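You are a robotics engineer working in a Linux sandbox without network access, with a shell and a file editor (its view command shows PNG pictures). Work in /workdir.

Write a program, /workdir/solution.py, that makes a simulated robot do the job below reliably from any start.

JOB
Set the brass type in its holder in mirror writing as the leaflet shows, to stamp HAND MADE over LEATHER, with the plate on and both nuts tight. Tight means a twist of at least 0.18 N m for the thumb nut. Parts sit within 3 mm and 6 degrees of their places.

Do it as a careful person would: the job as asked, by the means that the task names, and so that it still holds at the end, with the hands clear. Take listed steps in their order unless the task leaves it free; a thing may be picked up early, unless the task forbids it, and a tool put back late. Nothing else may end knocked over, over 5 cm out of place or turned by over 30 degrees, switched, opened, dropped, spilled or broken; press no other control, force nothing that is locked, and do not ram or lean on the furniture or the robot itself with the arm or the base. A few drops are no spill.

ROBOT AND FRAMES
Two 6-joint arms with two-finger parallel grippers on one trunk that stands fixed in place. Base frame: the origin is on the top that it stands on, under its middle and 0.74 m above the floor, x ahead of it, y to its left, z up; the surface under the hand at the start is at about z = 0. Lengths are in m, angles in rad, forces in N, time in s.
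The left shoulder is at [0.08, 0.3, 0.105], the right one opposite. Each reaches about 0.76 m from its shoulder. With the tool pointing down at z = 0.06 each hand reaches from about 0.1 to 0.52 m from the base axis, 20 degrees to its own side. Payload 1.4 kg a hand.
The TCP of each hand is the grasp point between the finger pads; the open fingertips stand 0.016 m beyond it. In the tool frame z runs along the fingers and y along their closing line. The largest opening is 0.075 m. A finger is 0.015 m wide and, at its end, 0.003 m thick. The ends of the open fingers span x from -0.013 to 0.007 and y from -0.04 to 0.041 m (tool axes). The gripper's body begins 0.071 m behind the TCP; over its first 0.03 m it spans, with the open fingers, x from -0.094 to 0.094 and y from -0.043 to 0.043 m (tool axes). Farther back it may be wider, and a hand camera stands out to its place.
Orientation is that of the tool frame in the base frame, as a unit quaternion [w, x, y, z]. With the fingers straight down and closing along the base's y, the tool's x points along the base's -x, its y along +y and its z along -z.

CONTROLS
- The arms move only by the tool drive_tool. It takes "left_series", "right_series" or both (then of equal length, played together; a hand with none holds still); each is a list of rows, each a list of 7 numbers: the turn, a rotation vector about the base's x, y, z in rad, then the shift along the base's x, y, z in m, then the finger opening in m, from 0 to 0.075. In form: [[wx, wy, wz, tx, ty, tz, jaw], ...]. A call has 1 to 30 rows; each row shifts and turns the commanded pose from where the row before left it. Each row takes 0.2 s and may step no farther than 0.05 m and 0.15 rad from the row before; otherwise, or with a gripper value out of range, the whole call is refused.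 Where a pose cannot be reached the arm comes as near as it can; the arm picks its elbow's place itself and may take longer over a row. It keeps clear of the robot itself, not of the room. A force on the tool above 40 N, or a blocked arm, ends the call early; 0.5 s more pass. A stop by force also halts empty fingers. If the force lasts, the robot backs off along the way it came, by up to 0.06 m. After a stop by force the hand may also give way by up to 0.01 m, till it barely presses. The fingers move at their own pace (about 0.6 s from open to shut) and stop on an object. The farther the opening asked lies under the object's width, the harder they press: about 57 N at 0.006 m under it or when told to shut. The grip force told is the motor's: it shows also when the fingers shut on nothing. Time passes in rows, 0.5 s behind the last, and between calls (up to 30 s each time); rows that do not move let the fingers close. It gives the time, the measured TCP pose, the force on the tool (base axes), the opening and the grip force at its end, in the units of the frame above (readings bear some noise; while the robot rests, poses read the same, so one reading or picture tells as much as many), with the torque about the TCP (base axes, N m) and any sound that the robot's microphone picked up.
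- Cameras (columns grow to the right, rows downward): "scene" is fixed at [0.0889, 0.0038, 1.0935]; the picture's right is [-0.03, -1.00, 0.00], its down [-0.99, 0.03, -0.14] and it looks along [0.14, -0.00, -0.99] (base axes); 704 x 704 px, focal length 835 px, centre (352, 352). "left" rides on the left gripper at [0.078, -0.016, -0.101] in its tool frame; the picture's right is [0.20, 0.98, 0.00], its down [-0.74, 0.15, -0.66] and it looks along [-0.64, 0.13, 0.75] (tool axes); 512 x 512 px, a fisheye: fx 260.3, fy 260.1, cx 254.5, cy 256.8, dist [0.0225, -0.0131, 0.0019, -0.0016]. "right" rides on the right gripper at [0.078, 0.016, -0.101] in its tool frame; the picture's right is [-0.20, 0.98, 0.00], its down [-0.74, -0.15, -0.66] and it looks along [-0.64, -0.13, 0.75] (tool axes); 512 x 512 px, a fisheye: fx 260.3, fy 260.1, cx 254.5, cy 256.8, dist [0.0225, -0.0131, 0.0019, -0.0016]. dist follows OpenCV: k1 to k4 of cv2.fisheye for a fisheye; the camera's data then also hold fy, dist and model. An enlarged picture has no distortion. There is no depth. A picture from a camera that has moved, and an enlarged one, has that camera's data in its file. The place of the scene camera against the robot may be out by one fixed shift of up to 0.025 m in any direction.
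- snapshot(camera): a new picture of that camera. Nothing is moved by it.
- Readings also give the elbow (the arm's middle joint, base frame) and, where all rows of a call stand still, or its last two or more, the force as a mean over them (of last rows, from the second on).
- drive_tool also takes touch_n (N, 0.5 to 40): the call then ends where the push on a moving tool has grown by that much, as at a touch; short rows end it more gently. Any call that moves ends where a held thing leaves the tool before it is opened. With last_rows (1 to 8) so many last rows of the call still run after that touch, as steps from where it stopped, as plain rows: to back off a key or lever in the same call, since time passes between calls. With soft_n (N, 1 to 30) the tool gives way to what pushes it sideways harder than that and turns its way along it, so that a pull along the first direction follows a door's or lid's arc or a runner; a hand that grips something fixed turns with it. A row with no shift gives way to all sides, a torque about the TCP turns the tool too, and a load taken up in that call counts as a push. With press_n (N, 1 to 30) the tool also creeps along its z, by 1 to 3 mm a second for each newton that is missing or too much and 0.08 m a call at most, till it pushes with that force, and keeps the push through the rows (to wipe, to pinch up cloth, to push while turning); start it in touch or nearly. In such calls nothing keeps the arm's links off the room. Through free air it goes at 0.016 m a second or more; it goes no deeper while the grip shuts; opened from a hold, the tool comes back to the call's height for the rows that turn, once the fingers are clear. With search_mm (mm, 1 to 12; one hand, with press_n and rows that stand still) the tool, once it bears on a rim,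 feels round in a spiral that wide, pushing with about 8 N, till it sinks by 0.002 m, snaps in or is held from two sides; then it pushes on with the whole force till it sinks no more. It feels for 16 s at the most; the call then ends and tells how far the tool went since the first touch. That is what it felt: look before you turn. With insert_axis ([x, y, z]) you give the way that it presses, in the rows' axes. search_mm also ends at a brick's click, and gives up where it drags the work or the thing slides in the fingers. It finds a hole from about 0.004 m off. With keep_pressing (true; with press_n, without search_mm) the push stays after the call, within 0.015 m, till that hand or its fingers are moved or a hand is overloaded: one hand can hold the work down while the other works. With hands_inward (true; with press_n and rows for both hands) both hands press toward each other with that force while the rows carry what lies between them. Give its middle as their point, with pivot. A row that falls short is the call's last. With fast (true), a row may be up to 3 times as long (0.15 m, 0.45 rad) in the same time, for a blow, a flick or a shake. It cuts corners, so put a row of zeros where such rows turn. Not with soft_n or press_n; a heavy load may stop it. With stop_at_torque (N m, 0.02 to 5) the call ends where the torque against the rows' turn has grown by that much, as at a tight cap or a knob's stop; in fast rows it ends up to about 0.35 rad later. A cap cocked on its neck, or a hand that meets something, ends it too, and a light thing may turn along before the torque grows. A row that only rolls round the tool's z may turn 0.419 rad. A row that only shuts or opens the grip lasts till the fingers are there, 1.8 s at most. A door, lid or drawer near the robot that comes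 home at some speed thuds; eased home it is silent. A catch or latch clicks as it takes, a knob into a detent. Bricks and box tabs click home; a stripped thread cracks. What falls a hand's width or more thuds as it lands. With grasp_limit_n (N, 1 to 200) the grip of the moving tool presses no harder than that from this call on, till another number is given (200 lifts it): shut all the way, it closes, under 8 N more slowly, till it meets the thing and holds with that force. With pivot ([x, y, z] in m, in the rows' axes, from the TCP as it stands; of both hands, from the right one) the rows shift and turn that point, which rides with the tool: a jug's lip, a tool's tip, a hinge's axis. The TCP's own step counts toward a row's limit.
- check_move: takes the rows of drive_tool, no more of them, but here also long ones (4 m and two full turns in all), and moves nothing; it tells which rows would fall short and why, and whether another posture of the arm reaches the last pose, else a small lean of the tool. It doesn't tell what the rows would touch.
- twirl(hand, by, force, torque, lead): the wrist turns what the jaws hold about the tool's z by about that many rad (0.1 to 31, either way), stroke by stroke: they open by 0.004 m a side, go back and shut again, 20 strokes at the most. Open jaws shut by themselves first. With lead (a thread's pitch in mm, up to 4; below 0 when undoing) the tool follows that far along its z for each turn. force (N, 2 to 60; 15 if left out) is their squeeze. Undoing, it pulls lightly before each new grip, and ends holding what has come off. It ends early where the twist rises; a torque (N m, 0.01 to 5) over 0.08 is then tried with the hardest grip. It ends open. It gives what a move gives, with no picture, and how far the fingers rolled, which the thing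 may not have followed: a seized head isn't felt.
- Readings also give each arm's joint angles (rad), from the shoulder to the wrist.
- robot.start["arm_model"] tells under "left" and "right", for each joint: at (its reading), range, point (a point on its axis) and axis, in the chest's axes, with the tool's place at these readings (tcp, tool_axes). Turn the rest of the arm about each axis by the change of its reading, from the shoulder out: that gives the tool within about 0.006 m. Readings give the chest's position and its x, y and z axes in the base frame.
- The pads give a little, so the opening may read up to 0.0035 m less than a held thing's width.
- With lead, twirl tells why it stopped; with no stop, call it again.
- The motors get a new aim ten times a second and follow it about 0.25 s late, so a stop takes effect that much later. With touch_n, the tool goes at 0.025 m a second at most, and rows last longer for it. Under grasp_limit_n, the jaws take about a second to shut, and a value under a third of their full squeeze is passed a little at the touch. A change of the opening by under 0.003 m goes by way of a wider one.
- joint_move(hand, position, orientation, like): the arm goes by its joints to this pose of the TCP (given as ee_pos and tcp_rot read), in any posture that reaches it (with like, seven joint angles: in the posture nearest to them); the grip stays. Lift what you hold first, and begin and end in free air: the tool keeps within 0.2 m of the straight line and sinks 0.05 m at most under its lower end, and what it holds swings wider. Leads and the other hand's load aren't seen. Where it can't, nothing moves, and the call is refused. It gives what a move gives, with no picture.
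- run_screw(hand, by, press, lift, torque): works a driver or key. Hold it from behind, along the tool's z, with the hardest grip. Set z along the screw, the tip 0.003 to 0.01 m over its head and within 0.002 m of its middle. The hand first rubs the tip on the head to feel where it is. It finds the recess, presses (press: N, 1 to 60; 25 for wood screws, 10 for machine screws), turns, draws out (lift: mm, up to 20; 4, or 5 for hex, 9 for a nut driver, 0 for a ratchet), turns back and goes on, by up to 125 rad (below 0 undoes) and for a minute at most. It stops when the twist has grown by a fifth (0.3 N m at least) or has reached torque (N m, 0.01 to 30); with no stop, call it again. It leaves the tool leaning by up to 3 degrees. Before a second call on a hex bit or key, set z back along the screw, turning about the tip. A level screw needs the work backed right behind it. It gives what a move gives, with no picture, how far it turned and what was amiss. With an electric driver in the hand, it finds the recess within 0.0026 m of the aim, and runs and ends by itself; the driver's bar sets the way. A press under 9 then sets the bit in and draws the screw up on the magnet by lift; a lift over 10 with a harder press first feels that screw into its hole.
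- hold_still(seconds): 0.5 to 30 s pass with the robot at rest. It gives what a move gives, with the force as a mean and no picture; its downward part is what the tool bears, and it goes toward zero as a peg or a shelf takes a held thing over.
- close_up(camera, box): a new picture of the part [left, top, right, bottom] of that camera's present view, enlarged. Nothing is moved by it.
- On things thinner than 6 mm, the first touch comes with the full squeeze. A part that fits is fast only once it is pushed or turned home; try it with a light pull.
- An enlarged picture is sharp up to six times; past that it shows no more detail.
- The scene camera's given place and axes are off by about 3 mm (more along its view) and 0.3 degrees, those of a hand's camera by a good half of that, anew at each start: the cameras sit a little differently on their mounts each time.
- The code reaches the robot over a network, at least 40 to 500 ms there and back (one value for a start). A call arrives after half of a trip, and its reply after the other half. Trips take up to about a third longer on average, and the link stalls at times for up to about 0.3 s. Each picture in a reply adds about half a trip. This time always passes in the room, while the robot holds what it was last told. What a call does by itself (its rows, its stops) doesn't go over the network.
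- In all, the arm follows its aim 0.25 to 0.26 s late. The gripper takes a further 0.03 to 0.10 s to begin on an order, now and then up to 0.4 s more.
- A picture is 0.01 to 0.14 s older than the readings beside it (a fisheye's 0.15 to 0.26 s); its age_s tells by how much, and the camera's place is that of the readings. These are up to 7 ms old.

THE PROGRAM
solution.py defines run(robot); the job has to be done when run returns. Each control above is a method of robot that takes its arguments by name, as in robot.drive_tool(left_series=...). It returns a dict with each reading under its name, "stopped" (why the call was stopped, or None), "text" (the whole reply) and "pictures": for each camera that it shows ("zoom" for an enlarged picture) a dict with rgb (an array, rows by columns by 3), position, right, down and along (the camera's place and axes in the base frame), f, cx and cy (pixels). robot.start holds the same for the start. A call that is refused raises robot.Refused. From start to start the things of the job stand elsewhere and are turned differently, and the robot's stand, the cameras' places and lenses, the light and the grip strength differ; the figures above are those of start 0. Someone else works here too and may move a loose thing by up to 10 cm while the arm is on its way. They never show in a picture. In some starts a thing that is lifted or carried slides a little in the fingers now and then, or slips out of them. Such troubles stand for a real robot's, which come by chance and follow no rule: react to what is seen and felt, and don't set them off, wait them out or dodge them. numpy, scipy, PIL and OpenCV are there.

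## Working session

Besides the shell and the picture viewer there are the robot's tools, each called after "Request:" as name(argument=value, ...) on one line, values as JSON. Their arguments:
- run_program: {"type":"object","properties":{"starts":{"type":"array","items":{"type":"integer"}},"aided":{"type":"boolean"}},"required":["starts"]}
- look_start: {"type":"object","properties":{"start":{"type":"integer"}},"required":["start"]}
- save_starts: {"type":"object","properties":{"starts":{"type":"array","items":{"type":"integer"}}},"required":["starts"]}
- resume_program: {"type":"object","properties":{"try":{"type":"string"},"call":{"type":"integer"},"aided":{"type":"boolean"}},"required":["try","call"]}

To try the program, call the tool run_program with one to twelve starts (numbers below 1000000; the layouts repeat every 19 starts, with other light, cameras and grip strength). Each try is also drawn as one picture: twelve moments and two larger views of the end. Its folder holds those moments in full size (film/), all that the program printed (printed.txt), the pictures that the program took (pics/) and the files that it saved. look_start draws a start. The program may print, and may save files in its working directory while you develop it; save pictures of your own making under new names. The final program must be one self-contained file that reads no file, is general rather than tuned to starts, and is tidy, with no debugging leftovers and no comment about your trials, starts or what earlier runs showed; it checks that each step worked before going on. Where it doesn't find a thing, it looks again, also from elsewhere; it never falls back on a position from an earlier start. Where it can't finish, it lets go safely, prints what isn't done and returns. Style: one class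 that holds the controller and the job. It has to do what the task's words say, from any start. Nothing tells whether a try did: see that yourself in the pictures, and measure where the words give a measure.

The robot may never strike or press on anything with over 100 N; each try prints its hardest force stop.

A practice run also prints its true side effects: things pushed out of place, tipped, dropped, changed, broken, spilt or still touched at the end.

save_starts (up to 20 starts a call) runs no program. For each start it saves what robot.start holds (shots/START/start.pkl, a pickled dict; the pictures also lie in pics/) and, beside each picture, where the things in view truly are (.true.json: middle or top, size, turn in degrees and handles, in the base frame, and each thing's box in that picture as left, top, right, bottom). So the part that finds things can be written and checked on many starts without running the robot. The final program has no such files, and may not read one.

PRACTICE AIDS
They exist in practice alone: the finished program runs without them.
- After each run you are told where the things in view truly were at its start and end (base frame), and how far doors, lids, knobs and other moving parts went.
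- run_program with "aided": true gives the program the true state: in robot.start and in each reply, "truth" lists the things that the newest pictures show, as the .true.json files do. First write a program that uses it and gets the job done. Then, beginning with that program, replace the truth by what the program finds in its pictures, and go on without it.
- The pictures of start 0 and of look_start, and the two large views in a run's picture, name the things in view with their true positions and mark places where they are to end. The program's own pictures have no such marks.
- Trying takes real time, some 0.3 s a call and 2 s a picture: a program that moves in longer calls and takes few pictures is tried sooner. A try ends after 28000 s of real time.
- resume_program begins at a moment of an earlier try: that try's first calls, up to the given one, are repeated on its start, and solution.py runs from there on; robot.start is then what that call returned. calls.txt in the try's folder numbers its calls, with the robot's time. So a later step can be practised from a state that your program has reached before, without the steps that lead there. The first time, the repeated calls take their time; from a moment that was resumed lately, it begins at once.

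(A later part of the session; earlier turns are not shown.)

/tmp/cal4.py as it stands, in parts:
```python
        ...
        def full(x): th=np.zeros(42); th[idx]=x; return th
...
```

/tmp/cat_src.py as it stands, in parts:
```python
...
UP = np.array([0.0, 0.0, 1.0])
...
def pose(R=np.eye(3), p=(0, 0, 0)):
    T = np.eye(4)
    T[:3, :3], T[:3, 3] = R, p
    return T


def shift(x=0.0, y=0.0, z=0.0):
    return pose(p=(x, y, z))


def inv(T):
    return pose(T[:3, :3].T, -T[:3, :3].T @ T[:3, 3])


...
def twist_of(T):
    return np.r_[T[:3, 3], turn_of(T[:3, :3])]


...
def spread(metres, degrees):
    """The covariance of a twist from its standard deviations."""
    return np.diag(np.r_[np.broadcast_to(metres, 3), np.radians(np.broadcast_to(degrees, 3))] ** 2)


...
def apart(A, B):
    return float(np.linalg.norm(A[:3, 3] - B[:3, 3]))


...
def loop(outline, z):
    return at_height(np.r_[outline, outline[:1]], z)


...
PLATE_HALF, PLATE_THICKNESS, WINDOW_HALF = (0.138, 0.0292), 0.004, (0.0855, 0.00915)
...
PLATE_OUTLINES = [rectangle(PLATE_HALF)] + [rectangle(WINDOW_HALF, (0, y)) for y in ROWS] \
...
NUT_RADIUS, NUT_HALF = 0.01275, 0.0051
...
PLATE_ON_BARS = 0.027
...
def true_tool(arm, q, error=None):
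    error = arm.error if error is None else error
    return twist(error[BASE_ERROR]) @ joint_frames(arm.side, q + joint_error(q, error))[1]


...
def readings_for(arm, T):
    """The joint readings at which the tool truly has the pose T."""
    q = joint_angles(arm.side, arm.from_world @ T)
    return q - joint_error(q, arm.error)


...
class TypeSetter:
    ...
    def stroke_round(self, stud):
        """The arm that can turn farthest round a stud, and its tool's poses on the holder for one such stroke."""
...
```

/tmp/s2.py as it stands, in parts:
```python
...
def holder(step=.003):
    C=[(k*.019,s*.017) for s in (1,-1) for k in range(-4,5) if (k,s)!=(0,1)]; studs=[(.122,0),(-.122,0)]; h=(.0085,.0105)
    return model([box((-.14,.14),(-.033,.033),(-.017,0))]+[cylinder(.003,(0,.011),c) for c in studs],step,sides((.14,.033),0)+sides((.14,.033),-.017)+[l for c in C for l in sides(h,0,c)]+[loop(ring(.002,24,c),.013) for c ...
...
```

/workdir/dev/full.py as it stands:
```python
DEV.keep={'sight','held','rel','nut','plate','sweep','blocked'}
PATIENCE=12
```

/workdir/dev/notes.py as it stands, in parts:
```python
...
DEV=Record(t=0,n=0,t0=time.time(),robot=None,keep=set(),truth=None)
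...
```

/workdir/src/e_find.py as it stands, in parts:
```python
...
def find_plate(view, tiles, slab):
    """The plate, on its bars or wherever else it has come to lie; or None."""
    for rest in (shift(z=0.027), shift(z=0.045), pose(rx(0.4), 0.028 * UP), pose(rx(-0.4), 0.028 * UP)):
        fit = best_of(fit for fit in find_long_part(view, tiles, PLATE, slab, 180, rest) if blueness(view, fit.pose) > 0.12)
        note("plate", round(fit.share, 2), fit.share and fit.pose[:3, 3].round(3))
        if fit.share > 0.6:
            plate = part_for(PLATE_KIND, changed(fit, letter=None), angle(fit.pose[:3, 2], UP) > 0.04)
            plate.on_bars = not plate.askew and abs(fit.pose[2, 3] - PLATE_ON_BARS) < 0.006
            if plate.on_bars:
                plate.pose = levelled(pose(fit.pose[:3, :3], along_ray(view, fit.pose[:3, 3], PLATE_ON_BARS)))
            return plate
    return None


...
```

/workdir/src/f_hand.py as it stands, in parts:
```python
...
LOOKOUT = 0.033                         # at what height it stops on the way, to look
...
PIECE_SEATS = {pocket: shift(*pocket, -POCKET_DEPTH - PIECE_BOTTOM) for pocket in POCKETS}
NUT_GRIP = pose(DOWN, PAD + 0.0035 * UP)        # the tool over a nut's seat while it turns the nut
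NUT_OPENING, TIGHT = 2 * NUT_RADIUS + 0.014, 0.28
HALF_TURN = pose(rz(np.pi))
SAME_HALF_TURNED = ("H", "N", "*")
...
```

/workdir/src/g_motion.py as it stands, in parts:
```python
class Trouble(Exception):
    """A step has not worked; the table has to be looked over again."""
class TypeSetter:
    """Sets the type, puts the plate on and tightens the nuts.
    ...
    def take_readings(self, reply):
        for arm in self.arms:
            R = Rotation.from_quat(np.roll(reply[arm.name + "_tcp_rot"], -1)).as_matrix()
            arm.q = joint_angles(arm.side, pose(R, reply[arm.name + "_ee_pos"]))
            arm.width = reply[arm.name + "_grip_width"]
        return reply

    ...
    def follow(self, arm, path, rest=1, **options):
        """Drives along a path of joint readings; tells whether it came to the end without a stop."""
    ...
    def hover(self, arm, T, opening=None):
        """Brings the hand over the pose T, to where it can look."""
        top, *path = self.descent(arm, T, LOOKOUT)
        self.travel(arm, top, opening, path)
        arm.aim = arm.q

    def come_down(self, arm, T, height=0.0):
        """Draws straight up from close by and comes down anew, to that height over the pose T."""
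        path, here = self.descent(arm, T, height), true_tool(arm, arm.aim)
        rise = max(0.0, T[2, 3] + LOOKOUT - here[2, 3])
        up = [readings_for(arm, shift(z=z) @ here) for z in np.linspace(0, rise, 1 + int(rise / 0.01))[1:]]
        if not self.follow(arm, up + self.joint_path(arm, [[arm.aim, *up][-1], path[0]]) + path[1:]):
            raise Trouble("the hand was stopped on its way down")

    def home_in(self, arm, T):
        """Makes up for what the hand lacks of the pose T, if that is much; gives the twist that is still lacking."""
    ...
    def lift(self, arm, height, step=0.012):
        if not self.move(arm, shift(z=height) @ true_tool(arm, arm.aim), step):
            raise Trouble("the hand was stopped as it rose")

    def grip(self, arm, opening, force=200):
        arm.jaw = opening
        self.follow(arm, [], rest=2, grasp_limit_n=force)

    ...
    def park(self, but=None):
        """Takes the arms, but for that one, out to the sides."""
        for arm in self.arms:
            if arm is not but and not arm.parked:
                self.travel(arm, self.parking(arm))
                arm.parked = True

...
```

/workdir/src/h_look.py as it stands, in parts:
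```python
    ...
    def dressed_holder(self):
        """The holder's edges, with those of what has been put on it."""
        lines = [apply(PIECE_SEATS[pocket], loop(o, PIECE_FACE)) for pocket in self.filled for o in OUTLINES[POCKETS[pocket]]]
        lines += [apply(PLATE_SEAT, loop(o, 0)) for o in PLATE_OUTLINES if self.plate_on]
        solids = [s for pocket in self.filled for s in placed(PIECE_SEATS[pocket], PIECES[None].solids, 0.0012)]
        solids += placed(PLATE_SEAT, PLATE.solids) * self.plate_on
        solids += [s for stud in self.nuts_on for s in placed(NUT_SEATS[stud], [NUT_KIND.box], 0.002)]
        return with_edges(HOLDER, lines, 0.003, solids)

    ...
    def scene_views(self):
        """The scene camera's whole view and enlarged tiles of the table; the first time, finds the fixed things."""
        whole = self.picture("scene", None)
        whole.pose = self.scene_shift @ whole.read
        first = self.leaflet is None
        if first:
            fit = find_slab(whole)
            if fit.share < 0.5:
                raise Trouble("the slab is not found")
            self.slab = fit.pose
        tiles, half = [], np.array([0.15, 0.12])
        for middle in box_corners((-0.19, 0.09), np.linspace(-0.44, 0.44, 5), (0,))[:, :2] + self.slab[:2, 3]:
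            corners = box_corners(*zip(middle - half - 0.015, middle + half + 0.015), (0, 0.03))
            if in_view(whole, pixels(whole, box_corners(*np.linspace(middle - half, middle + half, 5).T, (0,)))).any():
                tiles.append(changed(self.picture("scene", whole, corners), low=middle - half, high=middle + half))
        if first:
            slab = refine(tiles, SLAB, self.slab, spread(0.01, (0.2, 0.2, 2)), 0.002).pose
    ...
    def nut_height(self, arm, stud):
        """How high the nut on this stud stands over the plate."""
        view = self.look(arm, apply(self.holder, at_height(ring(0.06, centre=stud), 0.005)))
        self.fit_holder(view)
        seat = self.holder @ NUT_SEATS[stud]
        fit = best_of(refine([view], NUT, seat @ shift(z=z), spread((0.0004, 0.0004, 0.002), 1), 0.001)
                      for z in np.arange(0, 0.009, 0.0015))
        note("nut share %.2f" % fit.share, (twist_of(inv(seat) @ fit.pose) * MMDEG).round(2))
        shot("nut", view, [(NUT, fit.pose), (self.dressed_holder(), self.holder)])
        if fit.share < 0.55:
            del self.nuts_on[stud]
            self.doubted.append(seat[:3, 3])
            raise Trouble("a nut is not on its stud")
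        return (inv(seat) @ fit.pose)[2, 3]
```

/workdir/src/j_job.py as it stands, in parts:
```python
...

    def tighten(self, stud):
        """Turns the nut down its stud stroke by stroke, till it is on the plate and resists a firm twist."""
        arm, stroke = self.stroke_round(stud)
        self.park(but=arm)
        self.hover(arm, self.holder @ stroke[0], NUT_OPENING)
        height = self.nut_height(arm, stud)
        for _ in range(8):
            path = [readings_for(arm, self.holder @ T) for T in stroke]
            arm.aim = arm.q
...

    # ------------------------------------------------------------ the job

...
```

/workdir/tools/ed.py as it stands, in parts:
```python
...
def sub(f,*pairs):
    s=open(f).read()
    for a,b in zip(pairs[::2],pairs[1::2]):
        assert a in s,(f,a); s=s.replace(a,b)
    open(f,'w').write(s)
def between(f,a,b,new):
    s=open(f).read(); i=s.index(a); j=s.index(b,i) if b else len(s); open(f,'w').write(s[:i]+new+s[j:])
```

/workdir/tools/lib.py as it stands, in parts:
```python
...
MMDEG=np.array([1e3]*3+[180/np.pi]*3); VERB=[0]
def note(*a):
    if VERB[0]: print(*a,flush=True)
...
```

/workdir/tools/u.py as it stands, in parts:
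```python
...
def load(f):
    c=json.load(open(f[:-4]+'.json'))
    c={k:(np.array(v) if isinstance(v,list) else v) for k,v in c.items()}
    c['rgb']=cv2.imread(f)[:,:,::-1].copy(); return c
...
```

```bash
cd /workdir; grep -vE " (same|travel|holder share|held near)" runs/021_start0/log.txt | cut -d' ' -f3- | cut -c1-120
```

```text
stroke right 30
nut share 0.81 [-0.07 -0.59 -0.26  0.58 -1.1   0.02]
base [0.01, -0.06, 0.04] [0.1, 0.9, 1.4] 56.9
k 1 cmd 0.015 meas 0.001 [0.02, -0.06, 0.08] [-0.9, -0.5, -0.3] 3.665, -0.524]
k 2 cmd 0.030 meas 0.008 [0.09, -0.2, 0.14] [-1.3, -0.8, 1.0] 3.665, -0.698]
k 3 cmd 0.045 meas 0.021 [-0.01, -0.03, 0.13] [-1.2, -0.3, 0.2] 3.665, -0.698]
k 4 cmd 0.060 meas 0.026 [-0.03, 0.12, 0.18] [0.1, -1.0, -0.2] 3.665, -0.698]
k 5 cmd 0.075 meas 0.039 [0.01, -0.07, 0.25] [-1.6, 0.0, 0.2] 3.665, -0.698]
k 6 cmd 0.090 meas 0.054 [0.08, -0.03, 0.23] [-0.4, -1.1, 0.9] 3.491, -0.698]
k 7 cmd 0.105 meas 0.064 [0.03, -0.03, 0.27] [-1.8, -0.7, 0.3] 3.491, -0.698]
k 8 cmd 0.120 meas 0.080 [0.0, 0.15, 0.3] [-0.2, -0.8, 0.9] 3.491, -0.698]
k 9 cmd 0.135 meas 0.097 [0.0, 0.09, 0.22] [0.9, -2.3, -0.4] 3.491, -0.698]
k 10 cmd 0.150 meas 0.105 [0.07, 0.04, 0.3] [-0.4, -1.3, -0.9] 3.491, -0.698]
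k 11 cmd 0.165 meas 0.124 [0.05, -0.14, 0.26] [-0.3, -1.1, 0.4] 3.491, -0.698]
k 12 cmd 0.180 meas 0.132 [0.05, 0.23, 0.31] [0.4, -0.1, 0.2] 3.491, -0.698]
k 13 cmd 0.195 meas 0.147 [-0.14, -0.09, 0.27] [-1.7, -0.1, 0.1] 3.491, -0.873]
k 14 cmd 0.210 meas 0.155 [0.01, 0.16, 0.36] [0.3, 0.2, 0.1] 3.491, -0.873]
k 15 cmd 0.225 meas 0.171 [0.01, 0.15, 0.3] [-0.1, -0.6, 0.7] 3.491, -0.873]
k 16 cmd 0.240 meas 0.188 [0.03, 0.05, 0.32] [0.1, -1.0, -1.2] 3.491, -0.873]
k 17 cmd 0.255 meas 0.195 [0.07, 0.18, 0.36] [0.3, -2.1, -0.3] 3.491, -0.873]
k 18 cmd 0.270 meas 0.209 [-0.01, 0.01, 0.35] [-0.3, -0.9, -0.4] 3.316, -0.873]
k 19 cmd 0.285 meas 0.227 [-0.03, -0.05, 0.41] [0.0, 0.5, 0.3] 3.316, -0.873]
k 20 cmd 0.300 meas 0.236 [-0.05, 0.07, 0.4] [-0.7, -0.1, -1.1] 3.316, -0.873]
k 21 cmd 0.315 meas 0.250 [0.04, -0.08, 0.49] [-0.4, -0.1, -0.3] 3.316, -0.873]
nut share 0.82 [-0.12 -0.19 -1.88  0.26 -0.57 -0.03]
base [0.0, 0.01, -0.03] [1.5, 0.1, 1.6] 56.9
k 1 cmd 0.015 meas 0.004 [0.08, -0.15, 0.07] [-0.8, -1.1, -0.4] 3.665, -0.698]
k 2 cmd 0.030 meas 0.007 [0.05, -0.12, 0.14] [-1.3, -0.4, 0.0] 3.665, -0.698]
k 3 cmd 0.045 meas 0.017 [0.02, 0.06, 0.18] [-0.7, 0.4, 1.2] 3.665, -0.698]
k 4 cmd 0.060 meas 0.036 [0.01, 0.03, 0.14] [-0.9, -0.4, 0.5] 3.665, -0.698]
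k 5 cmd 0.075 meas 0.050 [-0.01, -0.03, 0.2] [-0.1, -0.7, 0.3] 3.491, -0.698]
k 6 cmd 0.090 meas 0.088 [0.0, 0.0, -0.04] [-0.1, 1.0, 1.4] 3.491, -0.698]
k 7 cmd 0.105 meas 0.097 [-0.07, 0.14, 0.01] [0.0, 1.5, 1.1] 3.491, -0.698]
k 8 cmd 0.120 meas 0.122 [0.01, 0.01, -0.06] [-1.1, 0.0, -0.1] 3.491, -0.698]
k 9 cmd 0.135 meas 0.134 [-0.05, 0.08, -0.03] [-0.1, 0.5, 1.1] 3.491, -0.698]
k 10 cmd 0.150 meas 0.144 [0.1, -0.1, -0.05] [-1.4, -0.6, 0.9] 3.491, -0.698]
k 11 cmd 0.165 meas 0.152 [0.0, 0.07, -0.01] [0.8, -1.4, -0.1] 3.491, -0.873]
k 12 cmd 0.180 meas 0.165 [-0.02, 0.05, 0.04] [0.1, 0.1, 1.1] 3.491, -0.873]
k 13 cmd 0.195 meas 0.171 [0.0, 0.01, 0.1] [-0.3, 0.5, -0.1] 3.491, -0.873]
k 14 cmd 0.210 meas 0.179 [0.03, 0.0, 0.17] [0.0, 0.2, -0.1] 3.491, -0.873]
k 15 cmd 0.225 meas 0.195 [0.01, 0.05, 0.2] [0.2, -1.2, 0.1] 3.491, -0.873]
k 16 cmd 0.240 meas 0.203 [-0.01, 0.03, 0.24] [-0.8, -0.1, 0.8] 3.316, -0.873]
k 17 cmd 0.255 meas 0.216 [-0.06, 0.06, 0.2] [-0.6, 0.7, -0.2] 3.316, -0.873]
k 18 cmd 0.270 meas 0.223 [0.07, 0.12, 0.3] [-0.7, -1.1, 1.1] 3.316, -0.873]
k 19 cmd 0.285 meas 0.230 [0.02, 0.13, 0.39] [-0.2, -0.2, 0.7] 3.316, -0.873]
k 20 cmd 0.300 meas 0.239 [-0.03, 0.11, 0.45] [-0.3, -1.4, 0.2] 3.316, -0.873]
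k 21 cmd 0.315 meas 0.253 [-0.09, 0.08, 0.41] [-0.2, 0.3, 0.4] 3.316, -0.873]
k 22 cmd 0.330 meas 0.264 [-0.07, 0.07, 0.45] [-0.4, -1.2, -0.2] 3.316, -0.873]
k 23 cmd 0.345 meas 0.273 [-0.02, 0.06, 0.53] [0.1, -0.1, 0.2] 3.316, -1.047]
nut share 0.81 [ 0.03 -0.27 -2.22 -0.11 -0.81  0.04]
base [-0.04, -0.01, -0.04] [0.1, 0.2, 0.8] 56.9
k 1 cmd 0.015 meas 0.008 [-0.04, 0.01, 0.04] [-0.8, -0.7, 0.3] 3.665, -0.698]
k 2 cmd 0.030 meas 0.008 [-0.04, 0.07, 0.08] [-0.8, -1.3, 0.4] 3.665, -0.698]
k 3 cmd 0.045 meas 0.021 [0.03, 0.03, 0.14] [-0.1, 0.1, 0.4] 3.665, -0.698]
k 4 cmd 0.060 meas 0.036 [0.06, 0.01, 0.13] [0.3, -0.9, 0.1] 3.491, -0.698]
k 5 cmd 0.075 meas 0.046 [-0.02, 0.0, 0.16] [0.7, -0.2, -0.4] 3.491, -0.698]
k 6 cmd 0.090 meas 0.067 [0.03, 0.09, 0.23] [2.2, 0.5, 0.0] 3.491, -0.698]
k 7 cmd 0.105 meas 0.085 [-0.08, 0.02, 0.1] [-2.0, 0.4, 1.0] 3.491, -0.698]
k 8 cmd 0.120 meas 0.101 [0.01, 0.02, 0.09] [-0.3, -1.3, 0.3] 3.491, -0.698]
k 9 cmd 0.135 meas 0.151 [0.01, 0.03, -0.25] [-0.9, -0.3, 0.3] 3.491, -0.698]
k 10 cmd 0.150 meas 0.172 [-0.04, -0.01, -0.22] [-1.0, 1.1, 1.0] 3.491, -0.698]
k 11 cmd 0.165 meas 0.178 [0.02, -0.06, -0.14] [-1.5, 0.3, -1.2] 3.491, -0.873]
k 12 cmd 0.180 meas 0.182 [0.06, -0.14, -0.13] [-0.9, -0.1, 0.1] 3.491, -0.873]
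k 13 cmd 0.195 meas 0.193 [-0.03, -0.04, -0.08] [-0.4, 0.0, 0.5] 3.491, -0.873]
k 14 cmd 0.210 meas 0.206 [-0.01, 0.11, -0.03] [-0.4, 0.8, 0.9] 3.491, -0.873]
k 15 cmd 0.225 meas 0.213 [-0.02, 0.16, -0.03] [-0.4, 0.9, 0.1] 3.491, -0.873]
k 16 cmd 0.240 meas 0.226 [-0.09, 0.14, 0.01] [-0.5, 0.5, 0.7] 3.316, -0.873]
k 17 cmd 0.255 meas 0.231 [0.08, -0.11, 0.14] [-1.0, -0.5, -0.2] 3.316, -0.873]
k 18 cmd 0.270 meas 0.237 [-0.01, 0.04, 0.2] [0.7, 0.2, -0.8] 3.316, -0.873]
k 19 cmd 0.285 meas 0.245 [0.02, 0.0, 0.26] [-0.8, -0.9, 0.0] 3.316, -0.873]
k 20 cmd 0.300 meas 0.257 [0.02, 0.0, 0.29] [0.4, -1.6, 0.5] 3.316, -0.873]
k 21 cmd 0.315 meas 0.262 [-0.07, -0.03, 0.36] [-1.1, -0.2, -0.3] 3.316, -0.873]
k 22 cmd 0.330 meas 0.274 [-0.07, -0.06, 0.34] [-1.4, 1.3, 0.6] 3.316, -0.873]
k 23 cmd 0.345 meas 0.282 [0.01, -0.04, 0.45] [-1.0, 0.8, -0.5] 3.316, -1.047]
k 24 cmd 0.360 meas 0.295 [-0.01, 0.09, 0.45] [0.3, 0.2, 0.8] 3.316, -1.047]
k 25 cmd 0.375 meas 0.305 [0.04, 0.13, 0.49] [0.4, 0.4, 1.4] 3.316, -1.047]
k 26 cmd 0.390 meas 0.319 [0.06, 0.24, 0.52] [-0.2, -0.1, -0.6] 3.316, -1.047]
k 27 cmd 0.405 meas 0.333 [-0.01, 0.01, 0.51] [-0.6, 0.1, -0.8] 3.142, -1.047]
k 28 cmd 0.420 meas 0.347 [0.02, 0.15, 0.54] [-1.2, -0.8, 0.3] 3.142, -1.047]
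k 29 cmd 0.435 meas 0.357 [0.08, 0.24, 0.56] [0.0, -0.2, 0.9] 3.142, -1.047]
k 30 cmd 0.450 meas 0.369 [0.08, 0.06, 0.58] [-0.6, -0.1, 0.1] 3.142, -1.047]
k 31 cmd 0.465 meas 0.384 [0.02, 0.09, 0.59] [0.1, 0.2, -0.3] 3.142, -1.047]
k 32 cmd 0.480 meas 0.401 [0.02, 0.13, 0.57] [-0.6, 0.6, -0.2] 3.142, -1.047]
k 33 cmd 0.495 meas 0.411 [0.09, 0.11, 0.75] [1.2, -0.1, 0.4] 3.142, -1.047]
k 34 cmd 0.510 meas 0.424 [0.07, 0.16, 0.57] [-0.4, 0.0, 0.6] 3.142, -1.222]
k 35 cmd 0.525 meas 0.438 [0.02, 0.09, 0.58] [-0.7, -0.6, -0.5] 3.142, -1.222]
k 36 cmd 0.540 meas 0.451 [0.11, 0.22, 0.8] [2.5, 0.0, 0.1] 3.142, -1.222]
k 37 cmd 0.555 meas 0.465 [0.05, 0.19, 0.67] [0.9, 0.1, 0.6] 3.142, -1.222]
k 38 cmd 0.570 meas 0.482 [0.07, 0.07, 0.61] [-1.2, -1.1, 0.6] 3.142, -1.222]
k 39 cmd 0.585 meas 0.499 [0.01, 0.08, 0.65] [0.5, -0.9, -1.1] 2.967, -1.222]
k 40 cmd 0.600 meas 0.512 [0.01, 0.06, 0.64] [0.1, 0.2, -0.2] 2.967, -1.222]
k 41 cmd 0.615 meas 0.529 [-0.06, -0.27, 0.57] [-3.4, -0.1, 0.3] 2.967, -1.222]
k 42 cmd 0.630 meas 0.538 [0.06, 0.08, 0.66] [0.6, 0.4, -0.1] 2.967, -1.222]
k 43 cmd 0.645 meas 0.556 [-0.05, 0.02, 0.67] [-0.8, 0.1, -1.9] 2.967, -1.222]
k 44 cmd 0.660 meas 0.569 [0.03, 0.14, 0.69] [-0.6, -1.0, -0.2] 2.967, -1.222]
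k 45 cmd 0.675 meas 0.580 [0.05, 0.12, 0.67] [-0.9, -0.6, 0.1] 2.967, -1.222]
k 46 cmd 0.690 meas 0.603 [0.03, 0.15, 0.61] [0.7, 0.0, -1.1] 2.967, -1.396]
k 47 cmd 0.705 meas 0.613 [0.07, 0.18, 0.69] [0.8, -0.6, 0.5] 2.967, -1.396]
k 48 cmd 0.720 meas 0.628 [0.16, 0.24, 0.62] [1.2, 0.7, -0.5] 2.967, -1.396]
k 49 cmd 0.735 meas 0.648 [0.06, 0.15, 0.65] [-0.4, 0.2, -1.4] 2.967, -1.396]
k 50 cmd 0.750 meas 0.666 [-0.03, 0.02, 0.61] [-0.2, 0.4, -0.2] 2.967, -1.396]
k 51 cmd 0.765 meas 0.678 [-0.13, -0.11, 0.62] [-1.2, -0.9, 0.6] 2.793, -1.396]
k 52 cmd 0.780 meas 0.698 [-0.05, -0.01, 0.63] [-0.7, 0.5, 0.1] 2.793, -1.396]
k 53 cmd 0.795 meas 0.719 [0.06, 0.11, 0.53] [-0.5, -0.9, -0.5] 2.793, -1.396]
k 54 cmd 0.810 meas 0.730 [0.02, 0.02, 0.56] [-1.5, -1.0, -1.0] 2.793, -1.396]
k 55 cmd 0.825 meas 0.750 [0.08, 0.11, 0.54] [0.2, -0.6, -0.6] 2.793, -1.396]
k 56 cmd 0.840 meas 0.764 [-0.01, -0.01, 0.51] [-0.8, 0.0, 1.0] 2.793, -1.396]
k 57 cmd 0.855 meas 0.782 [0.05, 0.03, 0.49] [-1.1, -0.1, -1.0] 2.793, -1.396]
k 58 cmd 0.870 meas 0.796 [0.04, 0.09, 0.52] [0.3, 0.0, 0.4] 2.793, -1.571]
stopped stopped in row 2 (right hand): the held thing left the tool; the commanded pose is now the measured one [0.3, 0.
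k 59 cmd 0.885 meas 0.862 [0.02, 0.01, -0.01] [0.3, 0.8, 0.3] 2.793, -1.571] | stopped in row 2 (right hand): the held t
nut share 0.82 [-0.22  0.05 -1.89  0.16 -0.31  0.02]
base [0.02, -0.08, 0.11] [-1.0, 0.4, 1.1] 57.0
k 1 cmd 0.015 meas 0.000 [0.02, -0.02, 0.16] [-0.2, -0.3, 0.7] 3.665, -0.698]
stopped stopped in row 2 (right hand): the held thing left the tool; the commanded pose is now the measured one [-0.5, 0
k 2 cmd 0.030 meas 0.027 [0.02, -0.01, -0.01] [-0.5, 0.1, -0.4] 3.665, -0.698] | stopped in row 2 (right hand): the held
k 3 cmd 0.045 meas 0.043 [0.02, 0.04, 0.0] [0.9, 0.7, 5.1] 3.665, -0.698]
k 4 cmd 0.060 meas 0.051 [0.04, 0.04, 0.01] [-0.6, -0.8, 1.6] 3.665, -0.698]
k 5 cmd 0.075 meas 0.074 [0.0, -0.02, -0.01] [0.0, 0.1, 0.9] 3.491, -0.698]
k 6 cmd 0.090 meas 0.087 [-0.04, -0.02, 0.03] [-0.4, 0.1, 0.4] 3.491, -0.698]
k 7 cmd 0.105 meas 0.105 [0.0, 0.0, 0.02] [0.4, -1.0, 1.1] 3.491, -0.698]
k 8 cmd 0.120 meas 0.121 [0.02, 0.01, -0.02] [-0.9, 0.9, 1.6] 3.491, -0.698]
k 9 cmd 0.135 meas 0.136 [0.03, 0.02, 0.01] [-0.3, 0.2, 1.3] 3.491, -0.698]
k 10 cmd 0.150 meas 0.152 [-0.04, 0.03, -0.01] [0.9, -0.2, 2.0] 3.491, -0.698]
k 11 cmd 0.165 meas 0.165 [0.02, 0.0, -0.01] [1.5, 0.1, 2.0] 3.491, -0.698]
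k 12 cmd 0.180 meas 0.182 [-0.01, 0.01, 0.02] [0.7, 1.5, 1.4] 3.491, -0.873]
k 13 cmd 0.195 meas 0.193 [-0.02, -0.03, 0.01] [1.1, 1.0, 3.0] 3.491, -0.873]
k 14 cmd 0.210 meas 0.209 [0.0, -0.02, 0.0] [-1.0, -0.6, 1.6] 3.491, -0.873]
k 15 cmd 0.225 meas 0.220 [0.03, 0.01, 0.0] [0.6, -0.2, 3.1] 3.491, -0.873]
k 16 cmd 0.240 meas 0.244 [-0.01, 0.02, 0.02] [-0.6, 0.2, 2.6] 3.491, -0.873]
k 17 cmd 0.255 meas 0.258 [0.02, 0.04, 0.03] [-0.1, -0.8, 2.5] 3.316, -0.873]
k 18 cmd 0.270 meas 0.272 [0.0, 0.04, 0.03] [0.5, 0.1, 1.7] 3.316, -0.873]
k 19 cmd 0.285 meas 0.282 [0.01, 0.01, -0.01] [0.2, 0.8, 0.8] 3.316, -0.873]
k 20 cmd 0.300 meas 0.303 [0.0, 0.0, 0.05] [-0.8, -0.7, 1.2] 3.316, -0.873]
k 21 cmd 0.315 meas 0.313 [-0.01, -0.01, 0.02] [-0.4, 0.9, 0.5] 3.316, -0.873]
k 22 cmd 0.330 meas 0.332 [0.0, 0.0, 0.02] [-0.7, 0.4, 1.5] 3.316, -0.873]
k 23 cmd 0.345 meas 0.344 [0.02, -0.01, 0.01] [-1.1, -0.1, 1.1] 3.316, -1.047]
k 24 cmd 0.360 meas 0.361 [0.0, 0.02, 0.0] [-0.4, -0.2, 2.1] 3.316, -1.047]
k 25 cmd 0.375 meas 0.373 [0.01, -0.01, -0.01] [-1.0, 0.1, 2.9] 3.316, -1.047]
k 26 cmd 0.390 meas 0.394 [0.04, -0.01, 0.02] [-0.4, -0.4, 1.7] 3.316, -1.047]
k 27 cmd 0.405 meas 0.404 [-0.05, 0.02, 0.03] [0.2, 0.5, 3.0] 3.316, -1.047]
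k 28 cmd 0.420 meas 0.415 [0.0, 0.0, -0.02] [-0.5, 0.0, 2.4] 3.142, -1.047]
k 29 cmd 0.435 meas 0.436 [-0.02, 0.0, 0.05] [-0.4, -0.2, 2.6] 3.142, -1.047]
k 30 cmd 0.450 meas 0.452 [0.01, -0.03, -0.02] [0.2, -0.2, 2.5] 3.142, -1.047]
k 31 cmd 0.465 meas 0.468 [-0.01, -0.01, 0.01] [-0.7, 0.4, -0.1] 3.142, -1.047]
k 32 cmd 0.480 meas 0.483 [0.01, -0.02, 0.02] [-0.4, -0.3, 1.7] 3.142, -1.047]
k 33 cmd 0.495 meas 0.493 [0.02, 0.0, 0.03] [-0.4, -0.9, 1.0] 3.142, -1.047]
k 34 cmd 0.510 meas 0.512 [-0.05, 0.01, 0.01] [-0.6, 0.4, 3.1] 3.142, -1.047]
k 35 cmd 0.525 meas 0.525 [0.0, 0.0, 0.01] [-0.9, 1.1, 2.1] 3.142, -1.222]
k 36 cmd 0.540 meas 0.542 [0.0, -0.01, 0.01] [-0.2, 0.3, 2.9] 3.142, -1.222]
k 37 cmd 0.555 meas 0.556 [0.03, -0.03, 0.01] [-0.6, 0.7, 0.4] 3.142, -1.222]
k 38 cmd 0.570 meas 0.570 [0.0, 0.03, 0.03] [-0.3, 0.3, 1.0] 3.142, -1.222]
k 39 cmd 0.585 meas 0.589 [-0.03, 0.0, 0.04] [0.0, 0.5, 2.0] 3.142, -1.222]
k 40 cmd 0.600 meas 0.602 [0.02, -0.04, 0.02] [-0.1, 0.3, 3.5] 2.967, -1.222]
k 41 cmd 0.615 meas 0.615 [-0.02, -0.04, 0.01] [-1.5, 0.6, 0.5] 2.967, -1.222]
k 42 cmd 0.630 meas 0.632 [-0.03, -0.01, 0.01] [-0.1, 0.2, 1.8] 2.967, -1.222]
k 43 cmd 0.645 meas 0.646 [-0.04, -0.01, -0.02] [-1.6, -0.3, 1.4] 2.967, -1.222]
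k 44 cmd 0.660 meas 0.663 [0.03, -0.02, 0.01] [-1.1, 1.0, 1.9] 2.967, -1.222]
k 45 cmd 0.675 meas 0.675 [0.0, -0.02, -0.02] [-0.9, 0.3, 1.6] 2.967, -1.222]
k 46 cmd 0.690 meas 0.692 [-0.01, -0.01, -0.02] [-1.4, -1.5, 1.2] 2.967, -1.222]
k 47 cmd 0.705 meas 0.704 [-0.03, 0.03, -0.01] [1.0, 0.9, 1.6] 2.967, -1.396]
k 48 cmd 0.720 meas 0.723 [0.03, -0.01, 0.04] [-0.7, -0.4, 1.9] 2.967, -1.396]
k 49 cmd 0.735 meas 0.736 [-0.02, 0.02, 0.02] [0.6, 0.5, 2.1] 2.967, -1.396]
k 50 cmd 0.750 meas 0.752 [-0.01, -0.02, 0.0] [0.8, 0.3, 2.2] 2.967, -1.396]
k 51 cmd 0.765 meas 0.768 [-0.02, 0.03, -0.02] [-0.2, 0.4, 2.1] 2.967, -1.396]
k 52 cmd 0.780 meas 0.779 [0.01, 0.03, -0.01] [-0.6, 1.1, 1.7] 2.793, -1.396]
k 53 cmd 0.795 meas 0.796 [0.02, 0.05, 0.01] [0.8, 0.0, 2.0] 2.793, -1.396]
k 54 cmd 0.810 meas 0.814 [0.02, -0.04, 0.04] [-1.1, -0.2, 1.0] 2.793, -1.396]
k 55 cmd 0.825 meas 0.828 [0.01, -0.03, 0.02] [0.6, 0.9, 2.0] 2.793, -1.396]
k 56 cmd 0.840 meas 0.840 [0.03, -0.03, -0.01] [-0.6, -0.1, 1.3] 2.793, -1.396]
k 57 cmd 0.855 meas 0.860 [0.0, -0.03, 0.0] [-1.7, 0.3, 1.2] 2.793, -1.396]
k 58 cmd 0.870 meas 0.872 [0.0, -0.02, -0.01] [-0.6, -0.5, 1.5] 2.793, -1.571]
k 59 cmd 0.885 meas 0.882 [0.01, -0.02, 0.02] [0.4, 0.2, 1.9] 2.793, -1.571]
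nut share 0.78 [-0.22  0.08 -1.42 -0.54 -0.49 -0.04]
```

```bash
cd /workdir
cat > /tmp/e.py <<'E'
exec(open('/workdir/tools/ed.py').read())
between('src/j_job.py','    def tighten','    # ------------------------------------------------------------ the job','''    def spin(self, arm, path):
        """Turns the nut through one stroke with a light grip and goes back; tells whether it ran free."""
        self.grip(arm, 0.0, force=12)
        if arm.width < 2 * NUT_RADIUS - 0.005:
            raise Trouble("the grip missed the nut on its stud")
        free = self.follow(arm, path[1:], stop_at_torque=0.12)
        k = np.argmin(np.linalg.norm(path - arm.q, axis=1))
        note("stroke", free, k, len(path), "%.1f" % (arm.width * 1000), (twist_of(inv(true_tool(arm, path[k])) @ true_tool(arm, arm.q)) * MMDEG).round(1), arm.torque)
        self.grip(arm, NUT_OPENING)
        self.follow(arm, path[k::-1])
        return free

    def firm_up(self, arm, path):
        """Turns the nut on in small steps with the full grip; tells whether the wrist has felt it tight."""
        self.grip(arm, 0.0)
        twists, tight = [], False
        for q in np.linspace(path[:-1], path[1:], 4, endpoint=False, axis=1).reshape(-1, 6)[1:32]:
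            if not self.follow(arm, [q]):
                break
            twists.append(arm.torque @ self.holder[:3, 2])
            if tight := len(twists) > 1 and np.mean(twists[-2:]) > FIRM or sum(t > ENOUGH for t in twists) > 5:
                break
        note("firm", tight, np.round(twists, 2))
        self.follow(arm, [arm.q])
        self.grip(arm, NUT_OPENING)
        return tight

    def tighten(self, stud):
        """Runs the nut down its stud till it is snug on the plate, and then makes it tight."""
        arm, stroke = self.stroke_round(stud)
        self.park(but=arm)
        self.hover(arm, self.holder @ stroke[0], NUT_OPENING)
        snug = tight = False
        for _ in range(10):
            down = self.nut_height(arm, stud) < 0.0025
            if tight and down:
                self.nuts_on[stud] = True
                return
            path, arm.aim = np.array([readings_for(arm, self.holder @ T) for T in stroke]), arm.q
            self.come_down(arm, self.holder @ stroke[0])
            self.home_in(arm, self.holder @ stroke[0])
            if snug and down:
                snug, tight = False, self.firm_up(arm, path)
            else:
                if snug:        # it binds high on the stud: back it off, so that the thread takes anew
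                    self.follow(arm, path[1:])
                    self.spin(arm, path[::-1])
                    self.follow(arm, path[-2::-1])
                snug, tight = not all(self.spin(arm, path) for _ in range(3)), False
            self.lift(arm, LOOKOUT)
        raise Trouble("a nut does not become tight")

''')
sub('src/g_motion.py','''            arm.width = reply[arm.name + "_grip_width"]
''','''            arm.width, arm.torque = reply[arm.name + "_grip_width"], np.array(reply[arm.name + "_torque"])
''')
sub('src/f_hand.py','PAD + 0.0035 * UP','PAD + 0.0015 * UP','''NUT_OPENING, TIGHT = 2 * NUT_RADIUS + 0.014, 0.28
''','''NUT_OPENING = 2 * NUT_RADIUS + 0.014
FIRM, ENOUGH = 0.42, 0.29       # the twist to tighten to, and the one that will do if the work turns along first
''')
sub('src/h_look.py','''loop(o, 0)) for o in PLATE_OUTLINES if self.plate_on]''','''loop(o, z)) for o in PLATE_OUTLINES for z in (0, -PLATE_THICKNESS) if self.plate_on]''',
'spread((0.0004, 0.0004, 0.002), 1)','spread((0.0007, 0.0007, 0.002), 1)','''        if fit.share < 0.55:
            del''','''        if fit.share < 0.5:
            del''')
sub('src/e_find.py','''abs(fit.pose[2, 3] - PLATE_ON_BARS) < 0.006''','''apart(fit.pose, slab @ shift(y=0.075, z=0.015)) < 0.025''')
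open('dev/full.py','w').write('''DEV.keep={'held','rel','nut','plate','sweep','blocked'}
PATIENCE=10
_att=TypeSetter.attempt
def attempt(s,*a):
    if time.time()-DEV.t0>3600: raise RuntimeError('wall clock')
    return _att(s,*a)
TypeSetter.attempt=attempt
''')
E
python3 /tmp/e.py; sh tools/build.sh dev/full.py; python3 - <<'E'
exec(open('/workdir/tools/lib.py').read())
for s in range(19):
    if os.path.exists(f'/tmp/lay{s}.pkl'):
        L=pickle.load(open(f'/tmp/lay{s}.pkl','rb')); print(s,(twist_of(inv(L['slab'])@L['plate'])*MMDEG).round(0),end='; ')
print(np.linspace(np.zeros((3,6))+np.arange(3)[:,None],np.ones((3,6))+np.arange(3)[:,None],4,endpoint=False,axis=1).reshape(-1,6)[:,0])
E
```

```text
2110 solution.py
0 [  -0.   75.   15.   -0.    0. -180.]; 1 [ -0.  75.  15.  -0.   0. 180.]; 2 [   0.   75.   15.   -0.    0. -180.]; 3 [  9.  81.   7.  -1.  -1. 180.]; 4 [ -0.  75.  15.   0.  -0. 180.]; 5 [  0.  75.  15.  -0.  -0. 180.]; 6 [ -0.  75.  15.   0.  -0. 180.]; 7 [  -0.   75.   15.    0.    0. -180.]; 8 [   0.   75.   15.    0.    0. -180.]; 9 [  -0.   75.   15.   -0.    0. -180.]; 10 [   1.   75.   15.   -0.    0. -180.]; 12 [ -0.  75.  15.   0.  -0. 180.]; 13 [ -2.  75.  15.  -0.  -0. 180.]; 15 [   0.   75.   15.   -0.    0. -180.]; 16 [ -0.  75.  15.  -0.   0. 180.]; 18 [   2.   75.   15.   -0.    0. -180.]; [0.   0.25 0.5  0.75 1.   1.25 1.5  1.75 2.   2.25 2.5  2.75]
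```

Request:
run_program(starts=[5,0,13])

```text
start 5: the program ran to its end; ended at 1000 s after 432 calls; force stops 0; side effects: none; picture: runs/022_start5/film.png
truly, at the start (base frame, m): type holder middle [0.305, -0.045, 0.027], turned -90.0 degrees; letter h type middle [0.474, -0.375, 0.025], turned 83.0 degrees; letter a type middle [0.206, -0.213, 0.009], turned -62.0 degrees; letter n type middle [0.419, 0.187, 0.025], turned 116.0 degrees; letter d type middle [0.246, 0.028, 0.025], turned -59.0 degrees; letter m type middle [0.504, -0.127, 0.013], turned 98.0 degrees; letter a type middle [0.399, 0.285, 0.025], turned 38.0 degrees; letter d type middle [0.48, 0.22, 0.025], turned -121.0 degrees; letter e type middle [0.365, -0.126, 0.025], turned -86.0 degrees; diamond type middle [0.188, 0.182, 0.013], turned 88.0 degrees; letter l type middle [0.267, -0.261, 0.025], turned -53.0 degrees; letter e type middle [0.439, -0.342, 0.025], turned 7.0 degrees; letter a type middle [0.365, 0.083, 0.025], turned -145.0 degrees; letter t type middle [0.497, -0.072, 0.013], turned -105.0 degrees; letter h type middle [0.273, -0.356, 0.025], turned -7.0 degrees; letter e type middle [0.224, -0.256, 0.013], turned 10.0 degrees
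truly, at the end (base frame, m): type holder middle [0.305, -0.045, 0.027], turned -90.0 degrees; letter h type middle [0.413, -0.27, 0.02], turned -22.0 degrees; letter a type middle [0.322, -0.102, 0.033], turned -90.0 degrees; letter n type middle [0.322, -0.083, 0.033], turned 89.0 degrees; letter d type middle [0.322, -0.064, 0.033], turned -90.0 degrees; letter m type middle [0.322, -0.026, 0.033], turned -90.0 degrees; letter a type middle [0.322, -0.007, 0.033], turned -90.0 degrees; letter d type middle [0.322, 0.012, 0.033], turned -90.0 degrees; letter e type middle [0.288, -0.007, 0.033], turned -90.0 degrees; diamond type middle [0.288, 0.031, 0.033], turned 90.0 degrees; letter l type middle [0.288, -0.102, 0.033], turned -90.0 degrees; letter e type middle [0.479, -0.374, 0.021], turned 27.0 degrees; letter a type middle [0.288, -0.064, 0.033], turned -90.0 degrees; letter t type middle [0.288, -0.045, 0.033], turned -90.0 degrees; letter h type middle [0.322, -0.121, 0.033], turned 90.0 degrees; letter e type middle [0.322, 0.031, 0.033], turned -90.0 degrees
Not done: set the type H E; put the plate on; tighten 2 of the nuts (there is no place for a piece as it is held).

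start 0: the program ran to its end; ended at 1493 s after 537 calls; force stops 0; side effects: none; picture: runs/022_start0/film.png
truly, at the start (base frame, m): type holder middle [0.305, -0.095, 0.027], turned -90.0 degrees; letter h type middle [0.206, -0.302, 0.009], turned -84.0 degrees; letter a type middle [0.423, -0.41, 0.025], turned 125.0 degrees; letter n type middle [0.219, -0.185, 0.013], turned -98.0 degrees; letter d type middle [0.189, 0.197, 0.013], turned 55.0 degrees; letter m type middle [0.208, -0.219, 0.013], turned -113.0 degrees; letter a type middle [0.375, 0.244, 0.025], turned 95.0 degrees; letter d type middle [0.293, 0.236, 0.025], turned 101.0 degrees; letter e type middle [0.372, 0.019, 0.025], turned -70.0 degrees; diamond type middle [0.502, 0.209, 0.013], turned 98.0 degrees; letter l type middle [0.518, -0.022, 0.008], turned -137.0 degrees; letter e type middle [0.2, -0.34, 0.013], turned -3.0 degrees; letter a type middle [0.183, 0.001, 0.013], turned -1.0 degrees; letter t type middle [0.369, -0.03, 0.025], turned -155.0 degrees; letter e type middle [0.373, -0.071, 0.025], turned -125.0 degrees; letter r type middle [0.498, 0.142, 0.013], turned -67.0 degrees
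truly, at the end (base frame, m): type holder middle [0.305, -0.095, 0.027], turned -90.0 degrees; letter h type middle [0.182, -0.168, 0.009], turned -89.0 degrees; letter a type middle [0.288, -0.114, 0.033], turned -90.0 degrees; letter n type middle [0.322, -0.133, 0.033], turned -90.0 degrees; letter d type middle [0.322, -0.038, 0.033], turned -90.0 degrees; letter m type middle [0.322, -0.076, 0.033], turned -90.0 degrees; letter a type middle [0.322, -0.057, 0.033], turned -90.0 degrees; letter d type middle [0.179, 0.104, 0.013], turned -149.0 degrees; letter e type middle [0.322, -0.019, 0.033], turned -90.0 degrees; diamond type middle [0.288, -0.019, 0.033], turned 89.0 degrees; letter l type middle [0.288, -0.152, 0.033], turned -90.0 degrees; letter e type middle [0.288, -0.133, 0.033], turned -90.0 degrees; letter a type middle [0.322, -0.152, 0.033], turned -89.0 degrees; letter t type middle [0.288, -0.095, 0.033], turned -90.0 degrees; letter h type middle [0.513, -0.407, 0.008], turned -61.0 degrees; letter e type middle [0.288, -0.057, 0.033], turned -89.0 degrees
Not done: set the type D H H; put the plate on; tighten 2 of the nuts (the fingers did not get round a piece).

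start 13: the program ran to its end; ended at 572 s after 190 calls; force stops 0; side effects: none; picture: runs/022_start13/film.png
truly, at the start (base frame, m): type holder middle [0.189, 0.029, 0.024], turned -40.0 degrees; letter h type middle [0.28, -0.25, 0.025], turned -90.0 degrees; letter a type middle [0.279, -0.124, 0.025], turned 44.0 degrees; letter n type middle [0.365, -0.041, 0.025], turned -177.0 degrees; letter d type middle [0.485, 0.289, 0.025], turned -107.0 degrees; letter m type middle [0.525, 0.11, 0.008], turned 141.0 degrees; letter a type middle [0.397, 0.373, 0.008], turned -86.0 degrees; letter d type middle [0.358, 0.101, 0.025], turned 0.0 degrees; letter e type middle [0.447, 0.152, 0.025], turned -113.0 degrees; diamond type middle [0.278, 0.305, 0.025], turned 62.0 degrees; letter l type middle [0.446, -0.175, 0.025], turned -53.0 degrees; letter e type middle [0.384, -0.276, 0.025], turned -10.0 degrees; letter a type middle [0.355, -0.189, 0.025], turned -148.0 degrees; letter t type middle [0.439, -0.351, 0.025], turned -71.0 degrees; letter h type middle [0.192, -0.158, 0.013], turned 98.0 degrees; letter e type middle [0.265, -0.285, 0.025], turned 1.0 degrees
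truly, at the end (base frame, m): type holder middle [0.189, 0.029, 0.024], turned -40.0 degrees; letter h type middle [0.28, -0.25, 0.025], turned -90.0 degrees; letter a type middle [0.279, -0.124, 0.025], turned 44.0 degrees; letter n type middle [0.365, -0.041, 0.025], turned -177.0 degrees; letter d type middle [0.485, 0.289, 0.025], turned -107.0 degrees; letter m type middle [0.525, 0.11, 0.008], turned 141.0 degrees; letter a type middle [0.397, 0.373, 0.008], turned -86.0 degrees; letter d type middle [0.358, 0.101, 0.025], turned 0.0 degrees; letter e type middle [0.447, 0.152, 0.025], turned -113.0 degrees; diamond type middle [0.278, 0.305, 0.025], turned 62.0 degrees; letter l type middle [0.446, -0.175, 0.025], turned -53.0 degrees; letter e type middle [0.384, -0.276, 0.025], turned -10.0 degrees; letter a type middle [0.355, -0.189, 0.025], turned -148.0 degrees; letter t type middle [0.439, -0.351, 0.025], turned -71.0 degrees; letter h type middle [0.192, -0.158, 0.013], turned 98.0 degrees; letter e type middle [0.265, -0.285, 0.025], turned 1.0 degrees
Not done: set the type E D A M D N A H * R E H T A E L *; put the plate on; tighten 2 of the nuts (there is no free way for the hand).
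```

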